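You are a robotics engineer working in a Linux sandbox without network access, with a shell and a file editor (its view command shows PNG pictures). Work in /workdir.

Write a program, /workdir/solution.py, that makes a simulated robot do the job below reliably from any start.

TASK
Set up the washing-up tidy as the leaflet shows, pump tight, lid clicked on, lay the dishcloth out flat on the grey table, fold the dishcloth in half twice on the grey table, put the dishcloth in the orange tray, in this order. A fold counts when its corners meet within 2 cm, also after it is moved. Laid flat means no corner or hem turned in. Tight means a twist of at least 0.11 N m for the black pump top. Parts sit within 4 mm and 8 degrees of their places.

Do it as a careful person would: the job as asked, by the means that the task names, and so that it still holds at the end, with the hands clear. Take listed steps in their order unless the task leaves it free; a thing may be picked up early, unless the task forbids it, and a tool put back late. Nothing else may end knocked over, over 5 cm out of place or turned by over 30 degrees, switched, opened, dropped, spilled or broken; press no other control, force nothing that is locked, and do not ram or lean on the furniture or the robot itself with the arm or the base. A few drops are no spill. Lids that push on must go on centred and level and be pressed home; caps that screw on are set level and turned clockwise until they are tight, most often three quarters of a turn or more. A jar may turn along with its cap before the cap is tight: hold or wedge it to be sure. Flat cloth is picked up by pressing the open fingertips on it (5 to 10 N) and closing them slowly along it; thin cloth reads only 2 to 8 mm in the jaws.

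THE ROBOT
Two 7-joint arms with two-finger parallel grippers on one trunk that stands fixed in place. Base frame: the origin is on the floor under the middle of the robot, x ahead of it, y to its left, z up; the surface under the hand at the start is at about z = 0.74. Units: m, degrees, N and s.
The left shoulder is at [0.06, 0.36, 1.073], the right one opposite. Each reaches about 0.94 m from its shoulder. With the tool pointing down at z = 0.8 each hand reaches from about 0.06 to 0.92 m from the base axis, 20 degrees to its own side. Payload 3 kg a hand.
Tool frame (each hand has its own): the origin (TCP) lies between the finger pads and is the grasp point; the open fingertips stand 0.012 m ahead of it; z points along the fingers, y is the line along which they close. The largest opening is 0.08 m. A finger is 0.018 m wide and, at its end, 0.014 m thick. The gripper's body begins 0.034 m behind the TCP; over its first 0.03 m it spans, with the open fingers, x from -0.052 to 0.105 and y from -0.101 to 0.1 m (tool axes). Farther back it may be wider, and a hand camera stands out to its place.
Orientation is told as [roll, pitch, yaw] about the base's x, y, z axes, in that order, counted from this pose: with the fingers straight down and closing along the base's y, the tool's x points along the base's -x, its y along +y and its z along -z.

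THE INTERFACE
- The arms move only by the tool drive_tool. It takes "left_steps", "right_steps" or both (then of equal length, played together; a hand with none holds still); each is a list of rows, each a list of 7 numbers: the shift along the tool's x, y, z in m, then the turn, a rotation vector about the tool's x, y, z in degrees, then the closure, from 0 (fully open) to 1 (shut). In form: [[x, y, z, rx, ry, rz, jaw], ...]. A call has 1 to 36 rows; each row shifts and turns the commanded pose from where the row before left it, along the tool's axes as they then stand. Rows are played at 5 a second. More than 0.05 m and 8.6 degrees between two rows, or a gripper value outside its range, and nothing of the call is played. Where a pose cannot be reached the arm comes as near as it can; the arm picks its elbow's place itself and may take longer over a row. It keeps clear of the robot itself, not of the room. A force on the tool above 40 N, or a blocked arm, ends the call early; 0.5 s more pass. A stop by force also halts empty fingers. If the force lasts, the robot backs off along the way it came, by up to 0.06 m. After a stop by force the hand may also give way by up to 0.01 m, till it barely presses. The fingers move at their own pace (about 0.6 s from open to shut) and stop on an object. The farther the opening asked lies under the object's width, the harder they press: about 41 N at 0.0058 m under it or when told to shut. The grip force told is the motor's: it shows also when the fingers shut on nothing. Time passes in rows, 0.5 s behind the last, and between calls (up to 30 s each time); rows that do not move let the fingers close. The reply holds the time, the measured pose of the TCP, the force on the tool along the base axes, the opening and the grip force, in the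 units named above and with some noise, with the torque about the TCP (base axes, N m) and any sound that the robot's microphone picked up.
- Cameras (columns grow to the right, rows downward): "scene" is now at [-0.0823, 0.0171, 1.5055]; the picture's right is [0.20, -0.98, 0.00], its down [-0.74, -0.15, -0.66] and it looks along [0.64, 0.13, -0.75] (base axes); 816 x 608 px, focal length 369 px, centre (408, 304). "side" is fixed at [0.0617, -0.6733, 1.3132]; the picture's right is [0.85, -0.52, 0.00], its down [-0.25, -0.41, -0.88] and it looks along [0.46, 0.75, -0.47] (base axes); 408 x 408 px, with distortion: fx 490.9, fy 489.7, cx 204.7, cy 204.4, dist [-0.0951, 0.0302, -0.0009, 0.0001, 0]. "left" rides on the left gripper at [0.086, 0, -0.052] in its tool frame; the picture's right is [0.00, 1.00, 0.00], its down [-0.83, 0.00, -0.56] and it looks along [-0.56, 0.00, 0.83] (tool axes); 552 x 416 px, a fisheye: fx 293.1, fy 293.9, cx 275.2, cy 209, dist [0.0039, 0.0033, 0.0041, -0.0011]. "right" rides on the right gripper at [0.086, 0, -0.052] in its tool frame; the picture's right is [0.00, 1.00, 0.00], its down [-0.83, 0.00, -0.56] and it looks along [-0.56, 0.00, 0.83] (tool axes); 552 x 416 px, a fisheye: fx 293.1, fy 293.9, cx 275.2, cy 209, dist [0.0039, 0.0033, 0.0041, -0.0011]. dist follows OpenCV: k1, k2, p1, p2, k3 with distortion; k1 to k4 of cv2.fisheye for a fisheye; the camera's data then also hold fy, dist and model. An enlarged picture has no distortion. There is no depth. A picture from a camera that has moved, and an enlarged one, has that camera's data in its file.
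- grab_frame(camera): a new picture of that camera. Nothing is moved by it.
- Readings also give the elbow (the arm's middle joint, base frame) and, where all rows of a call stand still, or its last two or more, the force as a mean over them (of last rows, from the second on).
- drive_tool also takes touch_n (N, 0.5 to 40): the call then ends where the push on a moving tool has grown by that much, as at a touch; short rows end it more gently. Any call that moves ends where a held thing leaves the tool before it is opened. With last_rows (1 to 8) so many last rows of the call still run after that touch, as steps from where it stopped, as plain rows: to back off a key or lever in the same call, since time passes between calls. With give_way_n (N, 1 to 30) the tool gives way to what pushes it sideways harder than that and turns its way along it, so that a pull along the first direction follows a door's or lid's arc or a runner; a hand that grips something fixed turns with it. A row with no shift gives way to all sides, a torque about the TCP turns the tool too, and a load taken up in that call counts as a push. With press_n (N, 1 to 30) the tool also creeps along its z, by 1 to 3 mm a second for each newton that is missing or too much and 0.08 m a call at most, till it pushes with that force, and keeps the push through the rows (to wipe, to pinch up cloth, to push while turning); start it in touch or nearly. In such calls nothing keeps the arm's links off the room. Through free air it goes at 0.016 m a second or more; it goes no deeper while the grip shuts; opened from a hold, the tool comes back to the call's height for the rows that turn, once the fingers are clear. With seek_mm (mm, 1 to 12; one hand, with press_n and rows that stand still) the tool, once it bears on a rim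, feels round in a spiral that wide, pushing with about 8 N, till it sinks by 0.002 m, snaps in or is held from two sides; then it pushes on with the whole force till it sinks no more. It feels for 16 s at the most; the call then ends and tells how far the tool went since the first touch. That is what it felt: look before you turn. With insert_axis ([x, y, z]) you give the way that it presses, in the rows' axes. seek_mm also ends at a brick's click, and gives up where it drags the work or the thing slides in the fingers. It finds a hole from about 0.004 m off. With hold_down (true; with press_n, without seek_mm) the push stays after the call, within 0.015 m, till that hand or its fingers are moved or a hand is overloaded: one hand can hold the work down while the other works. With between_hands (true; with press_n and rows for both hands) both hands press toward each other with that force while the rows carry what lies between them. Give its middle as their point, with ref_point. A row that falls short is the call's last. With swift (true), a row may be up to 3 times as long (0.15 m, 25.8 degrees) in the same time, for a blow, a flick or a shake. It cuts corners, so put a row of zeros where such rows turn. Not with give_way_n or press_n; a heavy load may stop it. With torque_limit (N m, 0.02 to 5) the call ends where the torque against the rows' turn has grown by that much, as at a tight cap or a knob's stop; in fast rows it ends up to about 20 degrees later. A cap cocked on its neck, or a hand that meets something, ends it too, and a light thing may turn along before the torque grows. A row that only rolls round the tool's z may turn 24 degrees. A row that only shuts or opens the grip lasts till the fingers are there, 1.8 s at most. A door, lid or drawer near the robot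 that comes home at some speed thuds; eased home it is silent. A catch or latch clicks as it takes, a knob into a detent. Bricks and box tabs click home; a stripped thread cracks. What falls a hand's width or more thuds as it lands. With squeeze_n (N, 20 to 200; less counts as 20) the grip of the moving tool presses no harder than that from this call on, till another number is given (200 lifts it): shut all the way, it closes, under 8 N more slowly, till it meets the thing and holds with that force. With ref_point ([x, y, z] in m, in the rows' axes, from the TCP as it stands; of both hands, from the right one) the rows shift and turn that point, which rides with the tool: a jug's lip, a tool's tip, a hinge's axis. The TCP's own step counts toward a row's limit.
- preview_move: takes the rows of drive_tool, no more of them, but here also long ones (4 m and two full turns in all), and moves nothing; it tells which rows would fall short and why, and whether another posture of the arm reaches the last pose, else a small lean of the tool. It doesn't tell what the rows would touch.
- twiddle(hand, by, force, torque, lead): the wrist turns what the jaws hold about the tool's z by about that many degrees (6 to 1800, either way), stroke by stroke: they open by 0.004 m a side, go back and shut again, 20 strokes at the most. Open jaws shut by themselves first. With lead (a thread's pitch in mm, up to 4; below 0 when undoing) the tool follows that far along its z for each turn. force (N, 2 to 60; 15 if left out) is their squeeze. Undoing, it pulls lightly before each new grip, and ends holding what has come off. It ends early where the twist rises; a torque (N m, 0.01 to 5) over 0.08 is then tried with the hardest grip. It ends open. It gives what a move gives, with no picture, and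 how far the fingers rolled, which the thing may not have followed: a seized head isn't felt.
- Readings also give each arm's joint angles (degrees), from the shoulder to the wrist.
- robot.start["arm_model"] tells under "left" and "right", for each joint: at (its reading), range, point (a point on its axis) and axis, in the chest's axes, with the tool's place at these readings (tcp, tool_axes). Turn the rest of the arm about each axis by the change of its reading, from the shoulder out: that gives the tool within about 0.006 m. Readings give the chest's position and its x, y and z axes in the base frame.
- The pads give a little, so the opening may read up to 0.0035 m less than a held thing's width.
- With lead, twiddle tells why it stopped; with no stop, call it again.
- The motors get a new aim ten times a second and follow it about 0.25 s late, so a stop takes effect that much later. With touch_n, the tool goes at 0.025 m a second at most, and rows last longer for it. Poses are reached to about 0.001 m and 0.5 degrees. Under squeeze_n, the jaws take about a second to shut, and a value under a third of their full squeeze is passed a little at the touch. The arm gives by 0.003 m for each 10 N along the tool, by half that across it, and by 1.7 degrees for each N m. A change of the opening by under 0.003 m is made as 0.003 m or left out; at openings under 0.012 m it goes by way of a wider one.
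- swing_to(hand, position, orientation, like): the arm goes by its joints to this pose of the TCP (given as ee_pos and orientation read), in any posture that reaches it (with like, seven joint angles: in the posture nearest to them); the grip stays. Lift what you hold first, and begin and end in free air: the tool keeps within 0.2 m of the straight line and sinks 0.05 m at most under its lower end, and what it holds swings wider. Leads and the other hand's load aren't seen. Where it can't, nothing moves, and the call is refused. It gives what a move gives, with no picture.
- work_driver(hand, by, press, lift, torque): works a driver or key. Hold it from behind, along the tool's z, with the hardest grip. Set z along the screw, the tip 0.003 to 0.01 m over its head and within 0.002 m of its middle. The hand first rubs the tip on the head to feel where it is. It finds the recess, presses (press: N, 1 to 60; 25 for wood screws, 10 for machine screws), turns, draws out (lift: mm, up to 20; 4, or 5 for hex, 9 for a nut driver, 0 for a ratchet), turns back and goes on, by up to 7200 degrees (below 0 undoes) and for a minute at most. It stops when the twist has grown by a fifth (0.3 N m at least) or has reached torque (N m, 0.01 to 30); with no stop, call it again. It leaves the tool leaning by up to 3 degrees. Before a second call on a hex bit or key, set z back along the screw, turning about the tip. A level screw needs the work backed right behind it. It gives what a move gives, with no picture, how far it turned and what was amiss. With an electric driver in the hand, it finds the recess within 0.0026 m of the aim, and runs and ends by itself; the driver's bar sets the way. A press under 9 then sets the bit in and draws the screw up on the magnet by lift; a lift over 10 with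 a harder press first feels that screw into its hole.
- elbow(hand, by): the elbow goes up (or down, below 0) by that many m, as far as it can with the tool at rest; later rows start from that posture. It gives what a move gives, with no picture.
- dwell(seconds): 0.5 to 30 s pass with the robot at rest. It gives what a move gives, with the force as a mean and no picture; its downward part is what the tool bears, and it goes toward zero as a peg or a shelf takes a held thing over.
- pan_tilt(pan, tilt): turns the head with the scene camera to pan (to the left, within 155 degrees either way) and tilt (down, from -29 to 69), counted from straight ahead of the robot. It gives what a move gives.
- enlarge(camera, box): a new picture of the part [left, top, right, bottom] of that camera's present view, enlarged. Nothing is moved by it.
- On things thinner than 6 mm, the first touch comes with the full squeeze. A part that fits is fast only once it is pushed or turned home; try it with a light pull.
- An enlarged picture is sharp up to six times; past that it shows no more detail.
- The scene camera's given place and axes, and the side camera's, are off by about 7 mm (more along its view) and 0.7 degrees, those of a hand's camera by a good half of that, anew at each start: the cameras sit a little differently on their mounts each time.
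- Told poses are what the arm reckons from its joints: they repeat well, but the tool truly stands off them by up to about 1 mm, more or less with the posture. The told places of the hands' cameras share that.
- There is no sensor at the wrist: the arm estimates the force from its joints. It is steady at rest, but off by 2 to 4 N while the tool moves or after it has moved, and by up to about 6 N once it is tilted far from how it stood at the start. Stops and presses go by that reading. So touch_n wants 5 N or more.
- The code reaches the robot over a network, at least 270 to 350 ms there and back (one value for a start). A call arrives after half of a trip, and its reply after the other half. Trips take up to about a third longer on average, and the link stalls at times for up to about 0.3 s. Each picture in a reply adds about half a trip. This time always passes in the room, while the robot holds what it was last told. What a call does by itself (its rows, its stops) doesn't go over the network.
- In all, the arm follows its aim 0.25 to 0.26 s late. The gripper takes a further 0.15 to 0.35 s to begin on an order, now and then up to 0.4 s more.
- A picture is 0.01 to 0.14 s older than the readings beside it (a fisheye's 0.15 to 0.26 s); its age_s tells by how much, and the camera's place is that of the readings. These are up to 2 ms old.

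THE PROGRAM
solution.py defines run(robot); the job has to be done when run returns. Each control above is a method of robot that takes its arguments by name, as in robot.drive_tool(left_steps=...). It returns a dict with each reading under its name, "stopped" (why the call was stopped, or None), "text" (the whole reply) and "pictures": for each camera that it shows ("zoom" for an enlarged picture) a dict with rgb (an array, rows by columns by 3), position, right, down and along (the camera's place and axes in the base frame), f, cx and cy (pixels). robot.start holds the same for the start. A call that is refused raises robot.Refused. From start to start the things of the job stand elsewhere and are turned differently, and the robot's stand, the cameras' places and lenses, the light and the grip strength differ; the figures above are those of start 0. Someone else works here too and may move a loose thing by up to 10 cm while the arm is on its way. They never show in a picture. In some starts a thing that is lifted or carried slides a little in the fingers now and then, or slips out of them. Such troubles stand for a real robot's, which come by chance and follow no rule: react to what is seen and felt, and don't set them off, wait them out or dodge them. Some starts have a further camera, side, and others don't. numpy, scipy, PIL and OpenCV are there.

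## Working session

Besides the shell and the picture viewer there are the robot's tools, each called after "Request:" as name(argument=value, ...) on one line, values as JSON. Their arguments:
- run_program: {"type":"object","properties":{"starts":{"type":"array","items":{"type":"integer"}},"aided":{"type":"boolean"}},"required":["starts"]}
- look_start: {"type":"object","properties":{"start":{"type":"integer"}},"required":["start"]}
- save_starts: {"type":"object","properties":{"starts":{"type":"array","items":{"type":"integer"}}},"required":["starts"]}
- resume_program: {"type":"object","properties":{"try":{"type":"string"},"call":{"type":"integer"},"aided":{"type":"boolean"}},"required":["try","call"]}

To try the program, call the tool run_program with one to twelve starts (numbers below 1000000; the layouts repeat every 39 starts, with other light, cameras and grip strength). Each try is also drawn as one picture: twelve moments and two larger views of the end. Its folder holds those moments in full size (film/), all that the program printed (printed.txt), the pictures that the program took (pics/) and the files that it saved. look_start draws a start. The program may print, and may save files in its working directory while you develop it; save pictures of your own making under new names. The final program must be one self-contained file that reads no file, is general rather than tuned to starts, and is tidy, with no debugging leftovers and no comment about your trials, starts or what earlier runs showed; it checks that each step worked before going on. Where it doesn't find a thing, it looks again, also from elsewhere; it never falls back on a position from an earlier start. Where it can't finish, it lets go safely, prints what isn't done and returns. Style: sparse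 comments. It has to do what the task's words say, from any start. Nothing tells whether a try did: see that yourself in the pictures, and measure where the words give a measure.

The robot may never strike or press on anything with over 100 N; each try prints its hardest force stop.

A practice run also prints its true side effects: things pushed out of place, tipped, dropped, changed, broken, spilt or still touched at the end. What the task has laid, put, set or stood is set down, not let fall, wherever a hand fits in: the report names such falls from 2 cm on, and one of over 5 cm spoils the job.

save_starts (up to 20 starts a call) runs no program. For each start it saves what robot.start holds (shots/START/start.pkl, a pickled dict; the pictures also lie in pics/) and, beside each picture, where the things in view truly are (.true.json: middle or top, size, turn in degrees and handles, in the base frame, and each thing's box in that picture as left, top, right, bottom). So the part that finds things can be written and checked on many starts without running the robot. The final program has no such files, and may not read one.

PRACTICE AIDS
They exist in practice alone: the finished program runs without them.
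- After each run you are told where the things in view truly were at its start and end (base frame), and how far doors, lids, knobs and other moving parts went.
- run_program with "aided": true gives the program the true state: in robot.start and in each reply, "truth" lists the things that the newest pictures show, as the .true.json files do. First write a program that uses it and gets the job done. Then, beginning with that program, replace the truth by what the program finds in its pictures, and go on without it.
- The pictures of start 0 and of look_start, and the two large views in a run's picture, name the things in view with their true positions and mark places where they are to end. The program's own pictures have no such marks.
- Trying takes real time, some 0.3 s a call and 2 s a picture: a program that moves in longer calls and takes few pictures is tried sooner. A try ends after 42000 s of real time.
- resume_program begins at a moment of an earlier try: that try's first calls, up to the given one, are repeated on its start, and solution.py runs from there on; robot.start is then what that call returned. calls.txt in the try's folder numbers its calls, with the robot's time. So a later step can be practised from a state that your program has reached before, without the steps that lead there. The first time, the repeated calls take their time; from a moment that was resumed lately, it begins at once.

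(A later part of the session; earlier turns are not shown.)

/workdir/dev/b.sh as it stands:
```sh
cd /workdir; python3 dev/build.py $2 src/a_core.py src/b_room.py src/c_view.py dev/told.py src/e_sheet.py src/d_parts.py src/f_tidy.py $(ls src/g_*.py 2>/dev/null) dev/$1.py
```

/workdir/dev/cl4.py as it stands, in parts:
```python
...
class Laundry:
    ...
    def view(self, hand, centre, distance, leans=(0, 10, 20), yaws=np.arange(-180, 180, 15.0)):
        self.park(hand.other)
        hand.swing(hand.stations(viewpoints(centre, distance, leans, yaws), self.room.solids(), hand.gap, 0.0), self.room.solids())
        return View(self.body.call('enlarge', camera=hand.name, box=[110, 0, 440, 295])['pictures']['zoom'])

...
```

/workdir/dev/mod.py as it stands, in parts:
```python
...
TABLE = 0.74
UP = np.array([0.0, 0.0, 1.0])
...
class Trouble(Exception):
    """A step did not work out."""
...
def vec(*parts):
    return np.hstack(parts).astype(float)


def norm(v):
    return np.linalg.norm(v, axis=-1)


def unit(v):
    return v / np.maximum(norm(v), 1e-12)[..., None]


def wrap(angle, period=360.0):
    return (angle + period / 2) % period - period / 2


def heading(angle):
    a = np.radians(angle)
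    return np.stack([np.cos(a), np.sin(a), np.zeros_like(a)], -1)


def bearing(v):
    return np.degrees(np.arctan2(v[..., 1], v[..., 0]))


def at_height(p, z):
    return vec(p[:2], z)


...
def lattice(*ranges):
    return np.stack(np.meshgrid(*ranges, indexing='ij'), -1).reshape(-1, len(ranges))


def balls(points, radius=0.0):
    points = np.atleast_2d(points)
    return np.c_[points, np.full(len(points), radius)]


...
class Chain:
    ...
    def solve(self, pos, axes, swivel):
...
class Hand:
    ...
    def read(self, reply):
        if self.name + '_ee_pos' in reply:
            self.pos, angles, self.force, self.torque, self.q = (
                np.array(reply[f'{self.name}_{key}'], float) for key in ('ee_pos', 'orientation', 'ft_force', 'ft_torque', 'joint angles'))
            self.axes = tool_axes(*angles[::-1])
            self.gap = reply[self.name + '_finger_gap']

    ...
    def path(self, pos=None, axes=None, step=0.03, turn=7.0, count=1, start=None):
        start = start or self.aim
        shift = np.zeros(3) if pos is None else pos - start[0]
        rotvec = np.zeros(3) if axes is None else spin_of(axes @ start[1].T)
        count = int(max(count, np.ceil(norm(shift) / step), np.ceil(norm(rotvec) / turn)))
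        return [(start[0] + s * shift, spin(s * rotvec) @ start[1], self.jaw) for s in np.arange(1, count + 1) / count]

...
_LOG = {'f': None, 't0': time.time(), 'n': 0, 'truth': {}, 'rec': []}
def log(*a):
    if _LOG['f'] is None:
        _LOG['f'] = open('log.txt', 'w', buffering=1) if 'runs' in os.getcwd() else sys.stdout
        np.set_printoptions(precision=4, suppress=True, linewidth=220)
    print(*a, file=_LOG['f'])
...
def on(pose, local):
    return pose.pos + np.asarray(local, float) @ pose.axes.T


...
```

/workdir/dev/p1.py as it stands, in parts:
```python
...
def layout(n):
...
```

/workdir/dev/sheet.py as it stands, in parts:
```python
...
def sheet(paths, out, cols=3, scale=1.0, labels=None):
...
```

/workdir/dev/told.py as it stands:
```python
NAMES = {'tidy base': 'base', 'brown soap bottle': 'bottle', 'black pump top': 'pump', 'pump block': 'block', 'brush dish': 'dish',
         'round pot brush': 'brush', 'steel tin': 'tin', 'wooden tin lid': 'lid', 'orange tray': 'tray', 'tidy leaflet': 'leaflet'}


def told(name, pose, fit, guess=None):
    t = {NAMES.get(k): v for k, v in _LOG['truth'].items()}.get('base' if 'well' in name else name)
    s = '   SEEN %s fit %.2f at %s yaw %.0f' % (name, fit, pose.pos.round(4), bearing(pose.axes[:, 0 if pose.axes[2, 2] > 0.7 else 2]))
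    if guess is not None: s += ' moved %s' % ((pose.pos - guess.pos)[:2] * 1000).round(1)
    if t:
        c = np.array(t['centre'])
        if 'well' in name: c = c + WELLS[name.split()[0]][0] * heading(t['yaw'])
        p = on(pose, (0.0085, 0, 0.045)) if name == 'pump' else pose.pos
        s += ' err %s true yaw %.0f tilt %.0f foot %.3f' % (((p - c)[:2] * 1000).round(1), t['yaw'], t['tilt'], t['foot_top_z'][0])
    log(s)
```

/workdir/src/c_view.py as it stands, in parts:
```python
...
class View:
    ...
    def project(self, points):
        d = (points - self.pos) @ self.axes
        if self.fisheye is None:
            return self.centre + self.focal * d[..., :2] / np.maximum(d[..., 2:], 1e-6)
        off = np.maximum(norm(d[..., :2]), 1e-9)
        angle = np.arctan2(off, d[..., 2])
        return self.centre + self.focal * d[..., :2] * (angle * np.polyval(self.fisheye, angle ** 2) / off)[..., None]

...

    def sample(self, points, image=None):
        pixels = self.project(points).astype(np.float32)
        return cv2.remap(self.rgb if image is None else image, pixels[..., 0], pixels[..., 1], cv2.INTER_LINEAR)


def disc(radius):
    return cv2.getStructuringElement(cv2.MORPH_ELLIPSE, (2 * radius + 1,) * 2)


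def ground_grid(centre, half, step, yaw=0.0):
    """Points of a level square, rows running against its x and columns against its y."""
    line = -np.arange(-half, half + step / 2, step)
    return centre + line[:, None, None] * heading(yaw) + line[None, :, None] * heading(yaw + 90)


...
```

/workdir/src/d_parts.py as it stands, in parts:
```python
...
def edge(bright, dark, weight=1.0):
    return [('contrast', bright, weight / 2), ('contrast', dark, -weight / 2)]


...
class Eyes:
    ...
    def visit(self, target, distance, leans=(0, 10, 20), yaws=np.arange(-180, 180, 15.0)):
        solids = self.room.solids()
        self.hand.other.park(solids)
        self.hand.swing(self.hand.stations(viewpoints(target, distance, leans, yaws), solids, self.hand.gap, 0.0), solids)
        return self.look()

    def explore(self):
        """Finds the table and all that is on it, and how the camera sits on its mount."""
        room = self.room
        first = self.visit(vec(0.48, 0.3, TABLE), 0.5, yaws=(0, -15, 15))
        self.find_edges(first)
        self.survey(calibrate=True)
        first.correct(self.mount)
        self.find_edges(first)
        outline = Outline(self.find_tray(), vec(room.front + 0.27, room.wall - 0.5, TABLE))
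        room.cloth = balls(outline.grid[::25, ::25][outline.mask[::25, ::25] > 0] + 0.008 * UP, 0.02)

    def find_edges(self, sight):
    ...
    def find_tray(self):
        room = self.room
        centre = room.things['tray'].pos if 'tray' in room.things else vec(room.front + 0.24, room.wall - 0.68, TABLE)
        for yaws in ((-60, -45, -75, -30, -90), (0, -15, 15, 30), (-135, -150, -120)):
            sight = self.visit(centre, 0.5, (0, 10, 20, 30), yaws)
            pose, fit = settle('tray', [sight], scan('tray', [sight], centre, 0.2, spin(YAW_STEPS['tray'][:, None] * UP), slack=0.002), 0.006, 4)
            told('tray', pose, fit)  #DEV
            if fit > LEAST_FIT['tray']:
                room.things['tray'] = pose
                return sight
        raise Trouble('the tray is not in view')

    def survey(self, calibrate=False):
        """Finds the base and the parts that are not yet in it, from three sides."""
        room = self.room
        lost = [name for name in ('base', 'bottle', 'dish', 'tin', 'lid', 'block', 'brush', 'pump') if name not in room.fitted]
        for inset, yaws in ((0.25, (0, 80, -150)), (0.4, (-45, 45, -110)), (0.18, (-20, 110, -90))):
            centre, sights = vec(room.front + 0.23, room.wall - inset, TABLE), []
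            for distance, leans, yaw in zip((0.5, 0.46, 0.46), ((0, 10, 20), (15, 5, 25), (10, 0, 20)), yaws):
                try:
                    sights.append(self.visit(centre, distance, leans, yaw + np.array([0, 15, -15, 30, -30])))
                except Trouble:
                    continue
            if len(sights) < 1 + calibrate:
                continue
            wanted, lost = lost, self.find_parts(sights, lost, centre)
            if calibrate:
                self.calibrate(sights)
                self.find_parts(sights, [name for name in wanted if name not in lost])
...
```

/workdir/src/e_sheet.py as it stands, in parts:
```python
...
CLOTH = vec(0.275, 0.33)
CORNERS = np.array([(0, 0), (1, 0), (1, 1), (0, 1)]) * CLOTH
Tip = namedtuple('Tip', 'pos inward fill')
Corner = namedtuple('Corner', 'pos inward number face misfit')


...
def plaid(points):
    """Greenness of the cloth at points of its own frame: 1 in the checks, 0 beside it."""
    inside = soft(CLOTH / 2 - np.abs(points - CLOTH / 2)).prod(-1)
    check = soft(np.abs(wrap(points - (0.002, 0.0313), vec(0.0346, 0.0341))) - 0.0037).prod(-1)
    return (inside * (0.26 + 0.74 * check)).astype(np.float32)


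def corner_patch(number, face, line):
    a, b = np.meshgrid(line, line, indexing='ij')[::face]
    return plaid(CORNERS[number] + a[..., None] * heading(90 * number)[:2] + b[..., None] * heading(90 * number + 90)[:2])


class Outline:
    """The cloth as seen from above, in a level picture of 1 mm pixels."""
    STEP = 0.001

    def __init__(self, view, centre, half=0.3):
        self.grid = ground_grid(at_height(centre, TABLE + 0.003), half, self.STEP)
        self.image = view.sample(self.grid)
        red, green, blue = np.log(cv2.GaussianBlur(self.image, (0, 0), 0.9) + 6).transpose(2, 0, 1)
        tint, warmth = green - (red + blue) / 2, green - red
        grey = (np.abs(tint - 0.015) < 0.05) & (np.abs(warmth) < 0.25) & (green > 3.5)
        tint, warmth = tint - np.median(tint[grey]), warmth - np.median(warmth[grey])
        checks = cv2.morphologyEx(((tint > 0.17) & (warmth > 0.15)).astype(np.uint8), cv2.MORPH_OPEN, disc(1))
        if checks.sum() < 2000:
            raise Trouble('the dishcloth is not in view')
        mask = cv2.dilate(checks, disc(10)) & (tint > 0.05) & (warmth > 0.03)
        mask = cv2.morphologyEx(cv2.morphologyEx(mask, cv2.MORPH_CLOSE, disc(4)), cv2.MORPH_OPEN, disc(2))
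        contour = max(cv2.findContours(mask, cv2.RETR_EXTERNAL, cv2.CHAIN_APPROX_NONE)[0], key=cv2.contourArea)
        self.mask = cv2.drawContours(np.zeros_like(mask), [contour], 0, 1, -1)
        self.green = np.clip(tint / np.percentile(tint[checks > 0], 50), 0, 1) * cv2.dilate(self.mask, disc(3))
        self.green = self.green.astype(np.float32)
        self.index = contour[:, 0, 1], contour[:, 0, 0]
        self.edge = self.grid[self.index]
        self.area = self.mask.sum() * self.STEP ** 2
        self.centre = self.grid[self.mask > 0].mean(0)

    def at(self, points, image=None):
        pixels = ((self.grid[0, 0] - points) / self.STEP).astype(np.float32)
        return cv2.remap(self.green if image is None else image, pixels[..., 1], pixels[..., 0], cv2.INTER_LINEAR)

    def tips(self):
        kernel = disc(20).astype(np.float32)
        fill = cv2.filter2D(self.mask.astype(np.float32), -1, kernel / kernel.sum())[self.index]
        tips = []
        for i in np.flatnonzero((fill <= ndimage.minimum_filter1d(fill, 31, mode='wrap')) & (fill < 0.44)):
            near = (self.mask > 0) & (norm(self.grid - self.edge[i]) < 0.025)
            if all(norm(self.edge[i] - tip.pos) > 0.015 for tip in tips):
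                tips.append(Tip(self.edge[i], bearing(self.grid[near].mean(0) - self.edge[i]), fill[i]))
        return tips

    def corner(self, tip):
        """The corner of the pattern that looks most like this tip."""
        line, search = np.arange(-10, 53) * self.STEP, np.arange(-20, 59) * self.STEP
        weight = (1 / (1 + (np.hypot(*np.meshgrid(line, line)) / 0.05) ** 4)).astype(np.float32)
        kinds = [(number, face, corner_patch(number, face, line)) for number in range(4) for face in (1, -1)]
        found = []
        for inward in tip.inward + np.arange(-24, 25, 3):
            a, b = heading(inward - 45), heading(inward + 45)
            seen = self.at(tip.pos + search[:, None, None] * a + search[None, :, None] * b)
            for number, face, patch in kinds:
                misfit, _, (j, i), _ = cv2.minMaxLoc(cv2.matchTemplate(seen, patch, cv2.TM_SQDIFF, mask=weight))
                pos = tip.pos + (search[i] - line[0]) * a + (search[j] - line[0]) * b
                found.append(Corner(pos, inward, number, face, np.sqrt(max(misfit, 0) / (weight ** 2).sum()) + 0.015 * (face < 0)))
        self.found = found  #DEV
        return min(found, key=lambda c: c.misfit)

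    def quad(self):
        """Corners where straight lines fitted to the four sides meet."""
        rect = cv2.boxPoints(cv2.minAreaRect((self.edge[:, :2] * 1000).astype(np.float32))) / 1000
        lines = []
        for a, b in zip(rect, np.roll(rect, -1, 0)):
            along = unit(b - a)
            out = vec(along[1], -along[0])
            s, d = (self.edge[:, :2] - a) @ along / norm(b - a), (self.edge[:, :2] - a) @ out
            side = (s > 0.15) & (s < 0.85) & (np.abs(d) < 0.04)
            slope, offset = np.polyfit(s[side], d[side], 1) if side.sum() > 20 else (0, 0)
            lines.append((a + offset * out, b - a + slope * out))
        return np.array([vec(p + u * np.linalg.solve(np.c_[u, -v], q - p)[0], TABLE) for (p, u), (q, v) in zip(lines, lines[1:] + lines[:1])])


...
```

```bash
cd /workdir && cat dev/sheet.py dev/surveys.py dev/c2.py dev/c4.py | head -120; python3 - <<'E'
import sys; sys.path.insert(0,'dev')
import cv2,glob
from sheet import sheet
ims=[];L=[]
for s in (0,14,9,2,3,7,8,16):
    for n in (1,2,3,4):
        f='runs/016_start%d/top%02d.png'%(s,n)
        im=cv2.imread(f); ims.append(im); L.append('%d/%d'%(s,n))
sheet(ims,'dev/v/a.png',8,.5,L)
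E
```

```text
import sys, numpy as np, cv2
def sheet(paths, out, cols=3, scale=1.0, labels=None):
    ims=[]
    for i,p in enumerate(paths):
        im=cv2.imread(p) if isinstance(p,str) else p.copy()
        if scale!=1: im=cv2.resize(im,None,fx=scale,fy=scale,interpolation=cv2.INTER_AREA if scale<1 else cv2.INTER_CUBIC)
        lab=labels[i] if labels else (p.replace('/pics','')[-28:] if isinstance(p,str) else str(i))
        cv2.putText(im,str(lab),(4,14),0,0.45,(0,255,255),1)
        ims.append(im)
    h=max(i.shape[0] for i in ims); w=max(i.shape[1] for i in ims)
    rows=(len(ims)+cols-1)//cols
    S=np.zeros((rows*h,cols*w,3),np.uint8)
    for i,im in enumerate(ims):
        r,c=divmod(i,cols); S[r*h:r*h+im.shape[0],c*w:c*w+im.shape[1]]=im
    cv2.imwrite(out,S)
if __name__=='__main__':
    sheet(sys.argv[4:],sys.argv[1],int(sys.argv[2]),float(sys.argv[3]))
"""Cloth survey pictures of earlier tries: (tag, picture, truth)."""
import sys,glob,pickle; sys.path.insert(0,'/workdir/dev')
import data,pic,numpy as np
def surveys(pattern):
    out=[]
    for d in sorted(glob.glob('/workdir/runs/'+pattern)):
        try: S=data.shots(d)
        except Exception as e: print(d,e); continue
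        for p,c,a,T,last in S:
            if c=='enlarge' and a['camera'] in('right','left') and 'dishcloth' in T: out.append((d.split('/')[-1][1:].replace('start','')+'/'+p.split('/')[-1][:3],p,T['dishcloth']))
    return out
if __name__=='__main__':
    S=surveys('01[345]_*'); pickle.dump(S,open('/workdir/dev/v/surveys.pkl','wb')); print(len(S))
import pickle,sys,numpy as np,cv2
from sheet import sheet
from mod import *
F=pickle.load(open('/tmp/feat.pkl','rb'))
def draw(d):
    im=np.clip(cv2.imdecode(d['jpg'],1)*1.4,0,255).astype(np.uint8); px=lambda p:(int((d['origin'][1]-p[1])*1000),int((d['origin'][0]-p[0])*1000))
    for p,f in zip(d['line'][::3],d['fit'][::3]):
        cv2.circle(im,px(p),2,(255,255,0) if f<.15 else (0,255,255) if f<.2 else (0,128,255) if f<.25 else (0,0,255),-1)
    for t,c in zip(d['tips'],d['corners']): cv2.circle(im,px(t[0]),7,(255,255,255),1); cv2.putText(im,'%d'%(c[4]*100),px(t[0]+.022*heading(t[1]+180)+(-.005,.012,0)),0,.6,(255,255,255),2)
    for i,c in enumerate(d['C']): cv2.putText(im,str(i),px(c+(-.006,.006,0)),0,.7,(255,0,255),2)
    return im[110:490,110:490]
if __name__=='__main__':
    S=[d for d in F if d['tag'].startswith('16') and d['op']<.9][int(sys.argv[1])::2][:35]
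    sheet([draw(d) for d in S],'v/a.png',7,0.68,[d['tag'] for d in S])
"""Corner misfits on nearly flat cloth."""
from c1 import *
from sheet import sheet
R=[];ims=[];L=[]
for tag,p,t in surveys('01[456]_*'):
    d=json.load(open(p[:-3]+'json'))
    if d['along'][2]>-0.9 or t['lies_open']<0.955: continue
    d['rgb']=cv2.imread(p)[...,::-1]; v=View(d); C=np.array(t['own_corners'])
    o=Outline(v,at_height(np.array(t['centre']),TABLE)); s=Sheet(o); P=s.place(CORNERS); line,fit=hem_fit(o)
    off=np.median(C-P,0); e=norm((C-P-off)[:,:2]); miss=s.missing()
    if np.median(e)>.05: continue
    q=o.quad(); far=np.min([norm((line-c)[:,:2]) for c in q],0)>.035
    for i in range(4):
        k=norm((q-P[i])[:,:2]).argmin()
        c=o.corner(Tip(q[k],bearing(unit(q[k-1]-q[k])+unit(q[(k+1)%4]-q[k])),0))
        R.append((e[i]*1000,(C[i,2]-TABLE-.001)*1000,c.misfit,miss[i]*1e6,norm((o.edge-q[k])[:,:2]).min()*1000))
        px=((o.grid[0,0]-q[k])*1000).astype(int); 
        if 0.085<c.misfit<.16: ims.append(cv2.resize(np.clip(o.image[max(px[0]-45,0):px[0]+45,max(px[1]-45,0):px[1]+45,::-1]*1.4,0,255).astype(np.uint8),(150,150))); L.append('e%.0f z%.0f m%.0f %.0f'%(R[-1][0],R[-1][1],c.misfit*100,R[-1][3]))
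    print(tag,t['lies_open'],'area %.3f'%(o.area/CLOTH.prod()),'sheet %.3f'%s.misfit,'hem max %.2f mean %.2f'%(fit[far].max(),fit[far].mean()),np.round(np.sort(norm(q-np.roll(q,1,0)))*1000),'e',np.round(e*1000),'z',np.round((C[:,2]-TABLE-.001)*1000),'m',np.round([r[2]*100 for r in R[-4:]]))
R=np.array(R)
for lo,hi in ((0,.07),(.07,.085),(.085,.1),(.1,.115),(.115,.13),(.13,.16),(.16,1)):
    r=R[(R[:,2]>=lo)&(R[:,2]<hi)]; print(lo,hi,len(r),'e',np.round(np.percentile(r[:,0],[50,90,100])),'z',np.round(np.percentile(r[:,1],[50,90,100])),'gap',np.round(np.percentile(r[:,4],[50,90,100]),1))
o=np.argsort([l.split()[2][1:].zfill(2) for l in L]); sheet([ims[i] for i in o][:60],'v/a.png',12,1,[L[i] for i in o][:60])
```

View /workdir/dev/v/a.png

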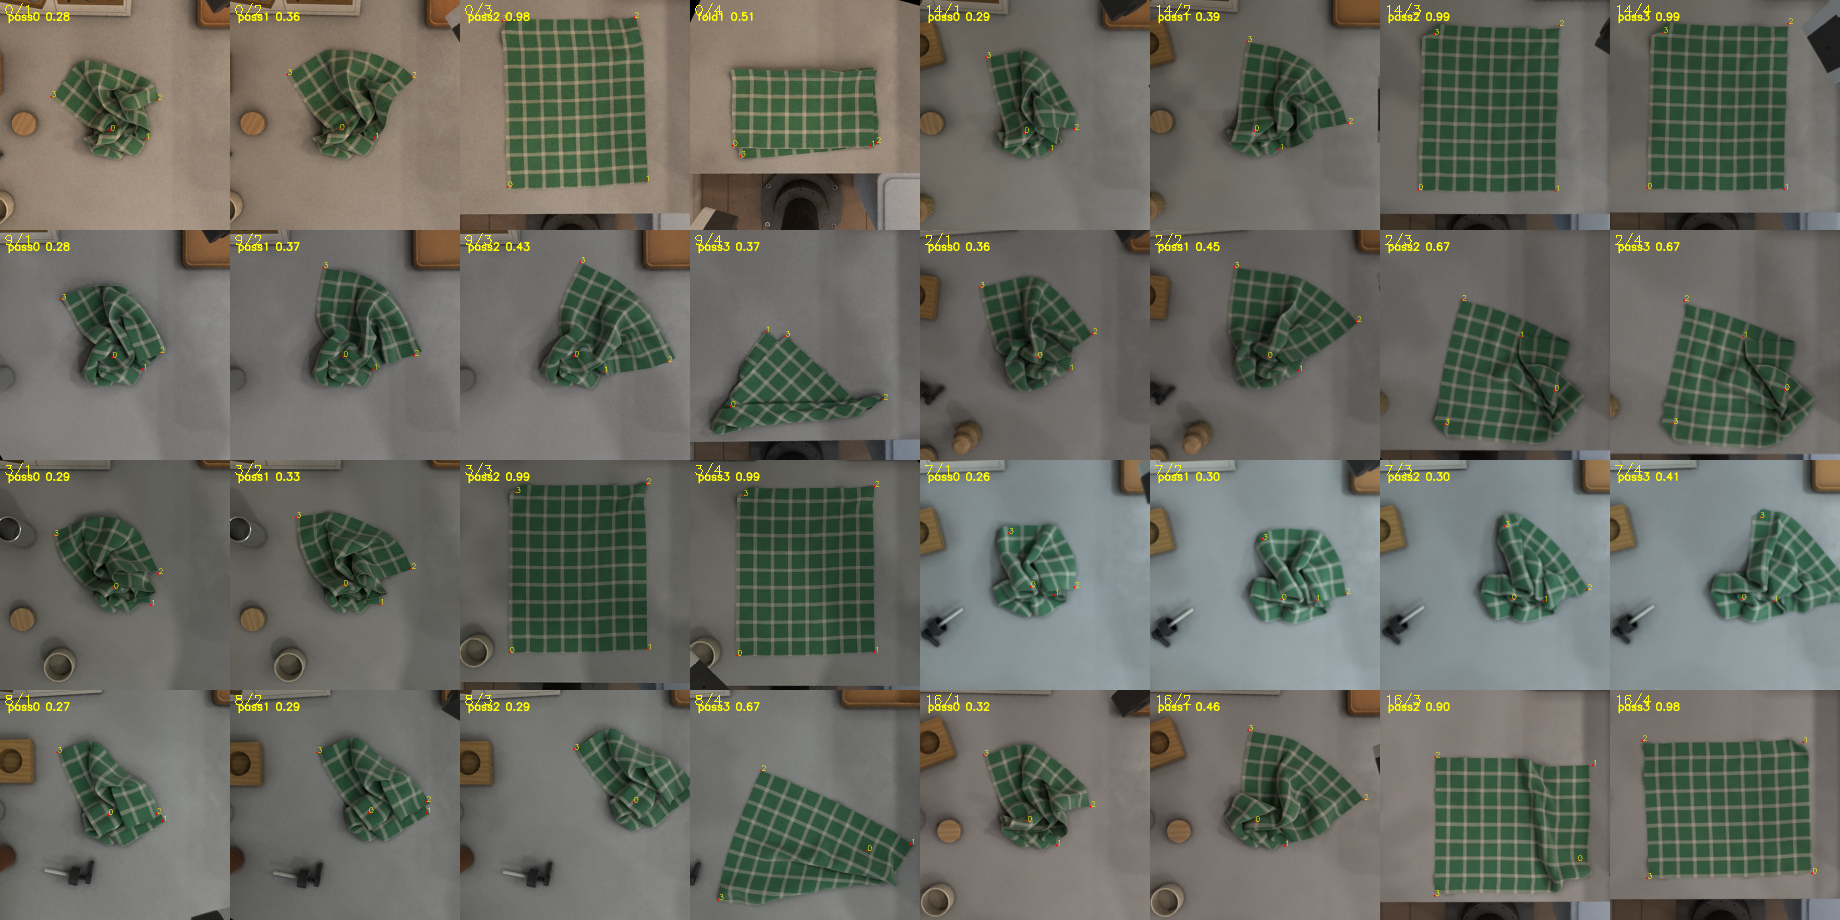

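```bash
cd /workdir && sh dev/b.sh r_asm mod && python3 - <<'E'
import sys; sys.path.insert(0,'dev')
from p1 import *
for n in range(20):
    r=layout(n); ty=r.wall-.459; t=r.things['tray']
    c=on(t,lattice([-.095,.095],[-.12,.12],[0]))
    loose=min((p.pos[1],k) for k,p in r.things.items() if k not in('tray',))
    b=on(r.things['base'],lattice([-.108,.108],[-.04,.04],[0]))
    print(n,'front %.3f ty %.2f'%(r.front,ty),'tray x %.3f y %.3f yaw %4.0f maxy %.3f minx %.3f'%(t.pos[0]-r.front,t.pos[1]-ty,wrap(bearing(t.axes[:,0]),180),c[:,1].max(),c[:,0].min()-r.front),'block',(r.things['block'].pos[:2]-(r.front,0)).round(2),'base miny %.2f minx %.2f yaw %.0f'%(b[:,1].min(),b[:,0].min()-r.front,bearing(r.things['base'].axes[:,0])),'loose %.2f %s'%loose)
E
grep -h "   pinch" runs/01[456]_start*/log.txt | sed 's/.*dir [-0-9]* \[//; s/\].*//' | awk '{print "skew",$2,"lean",$3,"end",$4}' | sed 's/-//g' | sort | uniq -c | sort -rn | head -20
```

```text
0 front 0.391 ty 0.14 tray x 0.165 y -0.321 yaw   84 maxy -0.074 minx 0.036 block [0.2  0.42] base miny 0.29 minx 0.30 yaw 91 loose 0.24 lid
1 front 0.291 ty 0.09 tray x 0.282 y -0.246 yaw   79 maxy -0.040 minx 0.146 block [0.22 0.36] base miny 0.22 minx 0.29 yaw -78 loose 0.12 lid
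2 front 0.291 ty 0.09 tray x 0.334 y -0.266 yaw   76 maxy -0.055 minx 0.195 block [0.24 0.37] base miny 0.23 minx 0.32 yaw -96 loose 0.17 brush
3 front 0.291 ty 0.09 tray x 0.215 y -0.264 yaw  -80 maxy -0.060 minx 0.080 block [0.22 0.35] base miny 0.39 minx 0.20 yaw -4 loose 0.13 dish
4 front 0.391 ty 0.19 tray x 0.183 y -0.241 yaw   83 maxy 0.058 minx 0.052 block [0.23 0.46] base miny 0.34 minx 0.28 yaw 121 loose 0.30 lid
5 front 0.341 ty 0.14 tray x 0.301 y -0.267 yaw  -72 maxy 0.000 minx 0.158 block [0.21 0.36] base miny 0.22 minx 0.28 yaw 71 loose 0.23 tin
6 front 0.341 ty 0.09 tray x 0.210 y -0.262 yaw  -82 maxy -0.061 minx 0.078 block [0.19 0.36] base miny 0.18 minx 0.33 yaw 89 loose 0.20 brush
7 front 0.341 ty 0.14 tray x 0.245 y -0.272 yaw  -70 maxy -0.002 minx 0.100 block [0.17 0.41] base miny 0.25 minx 0.29 yaw -75 loose 0.21 pump
8 front 0.241 ty 0.14 tray x 0.193 y -0.314 yaw   88 maxy -0.075 minx 0.070 block [0.24 0.43] base miny 0.25 minx 0.30 yaw -89 loose 0.23 pump
9 front 0.391 ty 0.09 tray x 0.268 y -0.315 yaw  -87 maxy -0.124 minx 0.143 block [0.22 0.4 ] base miny 0.25 minx 0.34 yaw 101 loose 0.21 tin
10 front 0.291 ty 0.14 tray x 0.278 y -0.278 yaw  -90 maxy -0.043 minx 0.158 block [0.29 0.34] base miny 0.30 minx 0.35 yaw -90 loose 0.25 dish
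11 front 0.291 ty 0.09 tray x 0.221 y -0.316 yaw   86 maxy -0.123 minx 0.095 block [0.23 0.27] base miny 0.26 minx 0.28 yaw -91 loose 0.20 lid
12 front 0.441 ty 0.09 tray x 0.219 y -0.298 yaw   86 maxy -0.105 minx 0.093 block [0.12 0.24] base miny 0.21 minx 0.35 yaw -102 loose 0.20 bottle
13 front 0.341 ty 0.14 tray x 0.256 y -0.277 yaw   67 maxy -0.003 minx 0.108 block [0.27 0.42] base miny 0.28 minx 0.33 yaw -85 loose 0.14 lid
14 front 0.391 ty 0.09 tray x 0.151 y -0.282 yaw  -81 maxy -0.079 minx 0.018 block [0.24 0.28] base miny 0.17 minx 0.31 yaw -75 loose 0.20 lid
15 front 0.291 ty 0.09 tray x 0.268 y -0.269 yaw  -90 maxy -0.084 minx 0.148 block [0.25 0.36] base miny 0.31 minx 0.32 yaw 93 loose 0.21 bottle
16 front 0.391 ty 0.14 tray x 0.309 y -0.326 yaw   85 maxy -0.081 minx 0.181 block [0.21 0.41] base miny 0.23 minx 0.28 yaw -70 loose 0.24 lid
17 front 0.291 ty 0.09 tray x 0.258 y -0.257 yaw   86 maxy -0.064 minx 0.132 block [0.27 0.36] base miny 0.28 minx 0.32 yaw 104 loose 0.10 tin
18 front 0.291 ty 0.09 tray x 0.295 y -0.261 yaw  -80 maxy -0.057 minx 0.160 block [0.24 0.26] base miny 0.19 minx 0.31 yaw -93 loose 0.18 lid
19 front 0.391 ty 0.14 tray x 0.207 y -0.268 yaw  -67 maxy 0.006 minx 0.059 block [0.24 0.4 ] base miny 0.23 minx 0.28 yaw -110 loose 0.26 tin
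    232 skew 0. lean 0. end 0.
     27 skew 0. lean 15. end 15.
     24 skew 0. lean 0. end 15.
     16 skew 22.5 lean 0. end 0.
     13 skew 0. lean 30. end 30.
     11 skew 0. lean 15. end 0.
      7 skew 45. lean 0. end 0.
      6 skew 12.5 lean 0. end 0.
      4 skew 25. lean 30. end 15.
      4 skew 25. lean 15. end 15.
      4 skew 25. lean 0. end 0.
      4 skew 22.5 lean 15. end 0.
      4 skew 12.5 lean 15. end 15.
      4 skew 12.5 lean 15. end 0.
      3 skew 0. lean 30. end 15.
      3 skew 0. lean 30. end 0.
      3 skew 0. lean 0. end 30.
      2 skew 5. lean 15. end 15.
      2 skew 25. lean 30. end 30.
      2 skew 22.5 lean 30. end 0.
```

```bash
cd /workdir && cp src/e_sheet.py dev/e_sheet_old.py && python3 - <<'E'
s=open('src/e_sheet.py').read()
head=s[:s.index('class Outline:')]
head=head.replace("""Tip = namedtuple('Tip', 'pos inward fill')
Corner = namedtuple('Corner', 'pos inward number face misfit')
""","""Tip = namedtuple('Tip', 'pos inward fill misfit')
""")
head=head.replace('''def corner_patch(number, face, line):
    a, b = np.meshgrid(line, line, indexing='ij')[::face]
    return plaid(CORNERS[number] + a[..., None] * heading(90 * number)[:2] + b[..., None] * heading(90 * number + 90)[:2])
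''','''def patch(number, along, inward):
    """The pattern on a grid that is counted from one of the corners."""
    return plaid(CORNERS[number] + along[:, None, None] * heading(90 * number)[:2] + inward[:, None] * heading(90 * number + 90)[:2])


def sides_of(quad):
    return norm(np.roll(quad, -1, 0) - quad)


def matched(quad, model):
    """The same corners, in the order of the model's."""
    return min((np.roll(quad, n, 0) for n in range(4)), key=lambda q: norm(q - q.mean(0) - model + model.mean(0)).sum())
''')
body='''class Outline:
    """The cloth as seen from above, in a level picture of 1 mm pixels."""
    STEP = 0.001

    def __init__(self, view, centre):
        self.grid = ground_grid(at_height(centre, TABLE + 0.003), 0.3, self.STEP)
        self.image = view.sample(self.grid)  #DEV
        red, green, blue = np.log(cv2.GaussianBlur(view.sample(self.grid), (0, 0), 0.9) + 6).transpose(2, 0, 1)
        tint, warmth = green - (red + blue) / 2, green - red
        grey = (np.abs(tint - 0.015) < 0.05) & (np.abs(warmth) < 0.25) & (green > 3.5)
        if grey.any():
            tint, warmth = tint - np.median(tint[grey]), warmth - np.median(warmth[grey])
        checks = cv2.morphologyEx(((tint > 0.17) & (warmth > 0.15)).astype(np.uint8), cv2.MORPH_OPEN, disc(1))
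        if checks.sum() < 2000:
            raise Trouble('the dishcloth is not in view')
        mask = cv2.dilate(checks, disc(10)) & (tint > 0.05) & (warmth > 0.03)
        mask = cv2.morphologyEx(cv2.morphologyEx(mask, cv2.MORPH_CLOSE, disc(4)), cv2.MORPH_OPEN, disc(2))
        contour = max(cv2.findContours(mask, cv2.RETR_EXTERNAL, cv2.CHAIN_APPROX_NONE)[0], key=cv2.contourArea)
        self.mask = cv2.drawContours(np.zeros_like(mask), [contour], 0, 1, -1)
        self.green = (np.clip(tint / np.median(tint[checks > 0]), 0, 1) * cv2.dilate(self.mask, disc(3))).astype(np.float32)
        self.index = contour[:, 0, 1], contour[:, 0, 0]
        self.edge = self.grid[self.index]
        self.share = self.mask.sum() * self.STEP ** 2 / CLOTH.prod()
        self.centre = self.grid[self.mask > 0].mean(0)
        self.whole = view.shows(self.edge) and 0 < contour.min() and contour.max() < len(mask) - 1

    def at(self, points):
        pixels = ((self.grid[0, 0] - points) / self.STEP).astype(np.float32)
        return cv2.remap(self.green, pixels[..., 1], pixels[..., 0], cv2.INTER_LINEAR)

    def spheres(self):
        return balls(self.grid[::25, ::25][self.mask[::25, ::25] > 0] + 0.008 * UP, 0.02)

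    def corner(self, pos, inward):
        """How unlike a corner of the cloth this place is, and the place and bisector that fit best."""
        line, search = np.arange(-10, 53) * self.STEP, np.arange(-20, 59) * self.STEP
        weight = (1 / (1 + (np.hypot(*np.meshgrid(line, line)) / 0.05) ** 4)).astype(np.float32)
        patches = [patch(number, line, line) for number in range(4)]
        found = []
        for angle in inward + np.arange(-24, 25, 3):
            a, b = heading(angle - 45), heading(angle + 45)
            seen = self.at(pos + search[:, None, None] * a + search[None, :, None] * b)
            for pattern in patches + [p.T.copy() for p in patches]:
                misfit, _, (j, i), _ = cv2.minMaxLoc(cv2.matchTemplate(seen, pattern, cv2.TM_SQDIFF, mask=weight))
                found.append((np.sqrt(max(misfit, 0) / (weight ** 2).sum()), pos + (search[i] - line[0]) * a + (search[j] - line[0]) * b, angle))
        return min(found, key=lambda f: f[0])

    def tips(self):
        kernel = disc(20).astype(np.float32)
        fill = cv2.filter2D(self.mask.astype(np.float32), -1, kernel / kernel.sum())[self.index]
        tips = []
        for i in np.flatnonzero((fill <= ndimage.minimum_filter1d(fill, 31, mode='wrap')) & (fill < 0.44)):
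            pos = self.edge[i]
            if all(norm(pos - tip.pos) > 0.015 for tip in tips):
                inward = bearing(self.grid[(self.mask > 0) & (norm(self.grid - pos) < 0.025)].mean(0) - pos)
                misfit, *fitted = self.corner(pos, inward)
                tips.append(Tip(*(fitted if misfit < 0.2 else (pos, inward)), fill[i], misfit))
        return tips

    def border(self):
        """The outline in even steps, anticlockwise, with its direction and how unlike a hem the cloth is there."""
        smooth = ndimage.gaussian_filter1d(self.edge, 4, axis=0, mode='wrap')
        smooth = smooth[::1 if np.cross(smooth, np.roll(smooth, -1, 0))[:, 2].sum() > 0 else -1]
        along = np.r_[0, np.cumsum(norm(np.diff(smooth, axis=0)))]
        line = np.stack([np.interp(np.arange(0, along[-1], self.STEP), along, c) for c in smooth.T], -1)
        ahead = unit(ndimage.gaussian_filter1d(line, 7, axis=0, order=1, mode='wrap'))
        strip = line[:, None] + np.arange(-11, 44)[:, None] * self.STEP * np.cross(UP, ahead)[:, None]
        seen = self.at(np.pad(strip, ((20, 19), (0, 0), (0, 0)), mode='wrap'))
        patterns = [patch(number, np.arange(first, first + 40) * self.STEP, np.arange(-6, 38) * self.STEP) for number in range(4) for first in range(100, 134, 2)]
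        misfit = np.min([cv2.matchTemplate(seen, pattern, cv2.TM_SQDIFF).min(1) for pattern in patterns], 0)
        return line, ahead, np.sqrt(np.maximum(misfit, 0) / patterns[0].size)

    def hems(self):
        """Pairs of tips, clockwise, each with a score for being the two ends of one hem."""
        tips, (line, ahead, misfit) = self.tips(), self.border()
        places = np.array([norm(line - tip.pos).argmin() for tip in tips])
        dents = np.maximum(wrap(bearing(ahead) - bearing(np.roll(ahead, -1, 0))), 0) / 100
        pairs = []
        for first, place in zip(tips, places):
            steps = (places - place) % len(line)
            for second, count in zip(tips, steps):
                if 150 < count < 380 and norm(first.pos - second.pos) > 0.125:
                    arc = np.arange(place + 20, place + count - 20) % len(line)
                    kinks = sum(0.44 - tip.fill for tip, n in zip(tips, steps) if 15 < n < count - 15)
                    ends = np.sort([(tip.misfit, tip.fill) for tip in (first, second)], 0) * [(3, 3), (5, 22)]
                    score = 13 - ends.sum() - 12 * np.minimum(misfit[arc], 0.3).mean() - dents[arc].sum() - 3 * kinks - 0.023 * max(250 - count, 0)
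                    pairs.append((score, second, first))
        return sorted(pairs, key=lambda pair: -pair[0])

    def quad(self):
        """Where straight lines fitted to the four sides meet: near left, near right, far right, far left."""
        rect = cv2.boxPoints(cv2.minAreaRect((self.edge[:, :2] * 1000).astype(np.float32))) / 1000
        lines = []
        for a, b in zip(rect, np.roll(rect, -1, 0)):
            along = unit(b - a)
            out = vec(along[1], -along[0])
            s, d = (self.edge[:, :2] - a) @ along / norm(b - a), (self.edge[:, :2] - a) @ out
            side = (s > 0.15) & (s < 0.85) & (np.abs(d) < 0.04)
            slope, offset = np.polyfit(s[side], d[side], 1) if side.sum() > 20 else (0, 0)
            lines.append((a + offset * out, b - a + slope * out))
        quad = np.array([vec(p + u * np.linalg.solve(np.c_[u, -v], q - p)[0], TABLE) for (p, u), (q, v) in zip(lines, lines[1:] + lines[:1])])
        quad = quad[np.argsort(bearing(quad - quad.mean(0)))]
        return np.roll(quad, -(np.roll(quad, -1, 0) - quad)[:, 1].argmin(), 0)

    def near_side(self):
        """The quad, narrowed to where its near side really is straight."""
        quad = self.quad()
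        along = unit(quad[1] - quad[0])
        offsets = self.edge - quad[0]
        reach = (offsets @ along)[np.abs(offsets @ np.cross(UP, along)) < 0.008]
        return np.clip([reach.min(initial=1), reach.max(initial=0)], 0, sides_of(quad)[0])

    def flaw(self):
        """The worst of the signs that the cloth is not flat, each as a share of what passes."""
        quad, (line, _, misfit) = self.quad(), self.border()
        inward = bearing(unit(np.roll(quad, 1, 0) - quad) + unit(np.roll(quad, -1, 0) - quad))
        signs = [(1 - self.share) / 0.05, np.abs(np.sort(sides_of(quad)) - np.repeat(CLOTH, 2)).max() / 0.008,
                 misfit[norm(line[:, None] - quad).min(1) > 0.035].max() / 0.23, *(self.corner(*c)[0] / 0.15 for c in zip(quad, inward))]
        log('   flaws', np.round(signs, 2), np.round(sides_of(quad) * 1000))  #DEV
        return max(signs)
'''
open('src/e_sheet.py','w').write(head+body)
s=open('src/c_view.py').read()
s=s.replace('''    def sample(self, points, image=None):''','''    def shows(self, points):
        pixels = self.project(points)
        return pixels.min() > 8 and (self.rgb.shape[1::-1] - pixels).min() > 8

    def sample(self, points, image=None):''')
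open('src/c_view.py','w').write(s)
s=open('src/d_parts.py').read()
s=s.replace('''        outline = Outline(self.find_tray(), vec(room.front + 0.27, room.wall - 0.5, TABLE))
        room.cloth = balls(outline.grid[::25, ::25][outline.mask[::25, ::25] > 0] + 0.008 * UP, 0.02)
''','''        self.find_tray()
        self.find_cloth(vec(room.front + 0.26, room.wall - 0.5, TABLE))
''')
s=s.replace('''                room.things['tray'] = pose
                return sight
        raise Trouble('the tray is not in view')
''','''                room.things['tray'] = pose
                return pose
        raise Trouble('the tray is not in view')

    def find_cloth(self, centre):
        room = self.room
        places = [centre] + [vec(room.front + x, room.wall - y, TABLE) for y in (0.55, 0.75, 0.3) for x in (0.3, 0.05)]
        for _ in range(8):
            centre = places.pop(0) if places else centre
            try:
                outline = Outline(self.visit(centre, 0.47, (0, 10, 20, 30)), centre)
            except Trouble:
                continue
            room.cloth = outline.spheres()
            told_cloth(outline)  #DEV
            if outline.whole:
                return outline
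            places.insert(0, outline.centre)
        raise Trouble('cannot find the dishcloth')
''')
open('src/d_parts.py','w').write(s)
E
cat >> dev/told.py <<'E'


def true_cloth():
    c = _LOG['truth'].get('dishcloth')
    return (np.array(c['own_corners']), c['lies_open'], c['top_z']) if c else (np.zeros((4, 3)), 0, 0)


def told_cloth(outline):
    C, op, top = true_cloth()
    _LOG['pic'] = _LOG.get('pic', 0) + 1
    D = norm(C[:, None] - C) * 1000
    log('CLOTH %d share %.2f open %.2f top %.0f' % (_LOG['pic'], outline.share, op, 1000 * (top - TABLE)), ' '.join('(%3.0f %4.0f %2.0f)' % tuple(q) for q in 1000 * (C - TABLE * UP)),
        '| %.0f %.0f %.0f %.0f max %.0f' % (D[0, 1], D[1, 2], D[2, 3], D[3, 0], D.max()), '' if outline.whole else 'CUT')
    if 'runs' not in os.getcwd(): return
    im = np.clip(outline.image[..., ::-1] * 1.3, 0, 255).astype(np.uint8).copy()
    px = lambda p: (int((outline.grid[0, 0, 1] - p[1]) * 1000), int((outline.grid[0, 0, 0] - p[0]) * 1000))
    if op:
        for i, c in enumerate(C): cv2.circle(im, px(c), 2, (0, 0, 255), -1); cv2.putText(im, str(i), px(c), 0, 0.6, (0, 255, 255))
    _LOG['im'], _LOG['px'] = im, px
    mark()


def mark(*points, text=''):
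    if 'im' not in _LOG: return
    for p in points: cv2.circle(_LOG['im'], _LOG['px'](p), 9, (255, 0, 255), 2)
    if text: _LOG['line'] = (_LOG['pic'], _LOG['line'][1] + 1 if _LOG.get('line', (0,))[0] == _LOG['pic'] else 0); cv2.putText(_LOG['im'], text, (80, 520 - 26 * _LOG['line'][1]), 0, 0.8, (0, 255, 255), 2)
    cv2.imwrite('top%02d.jpg' % _LOG['pic'], _LOG['im'][70:530, 70:530])
E
```

```text
(no output)
```

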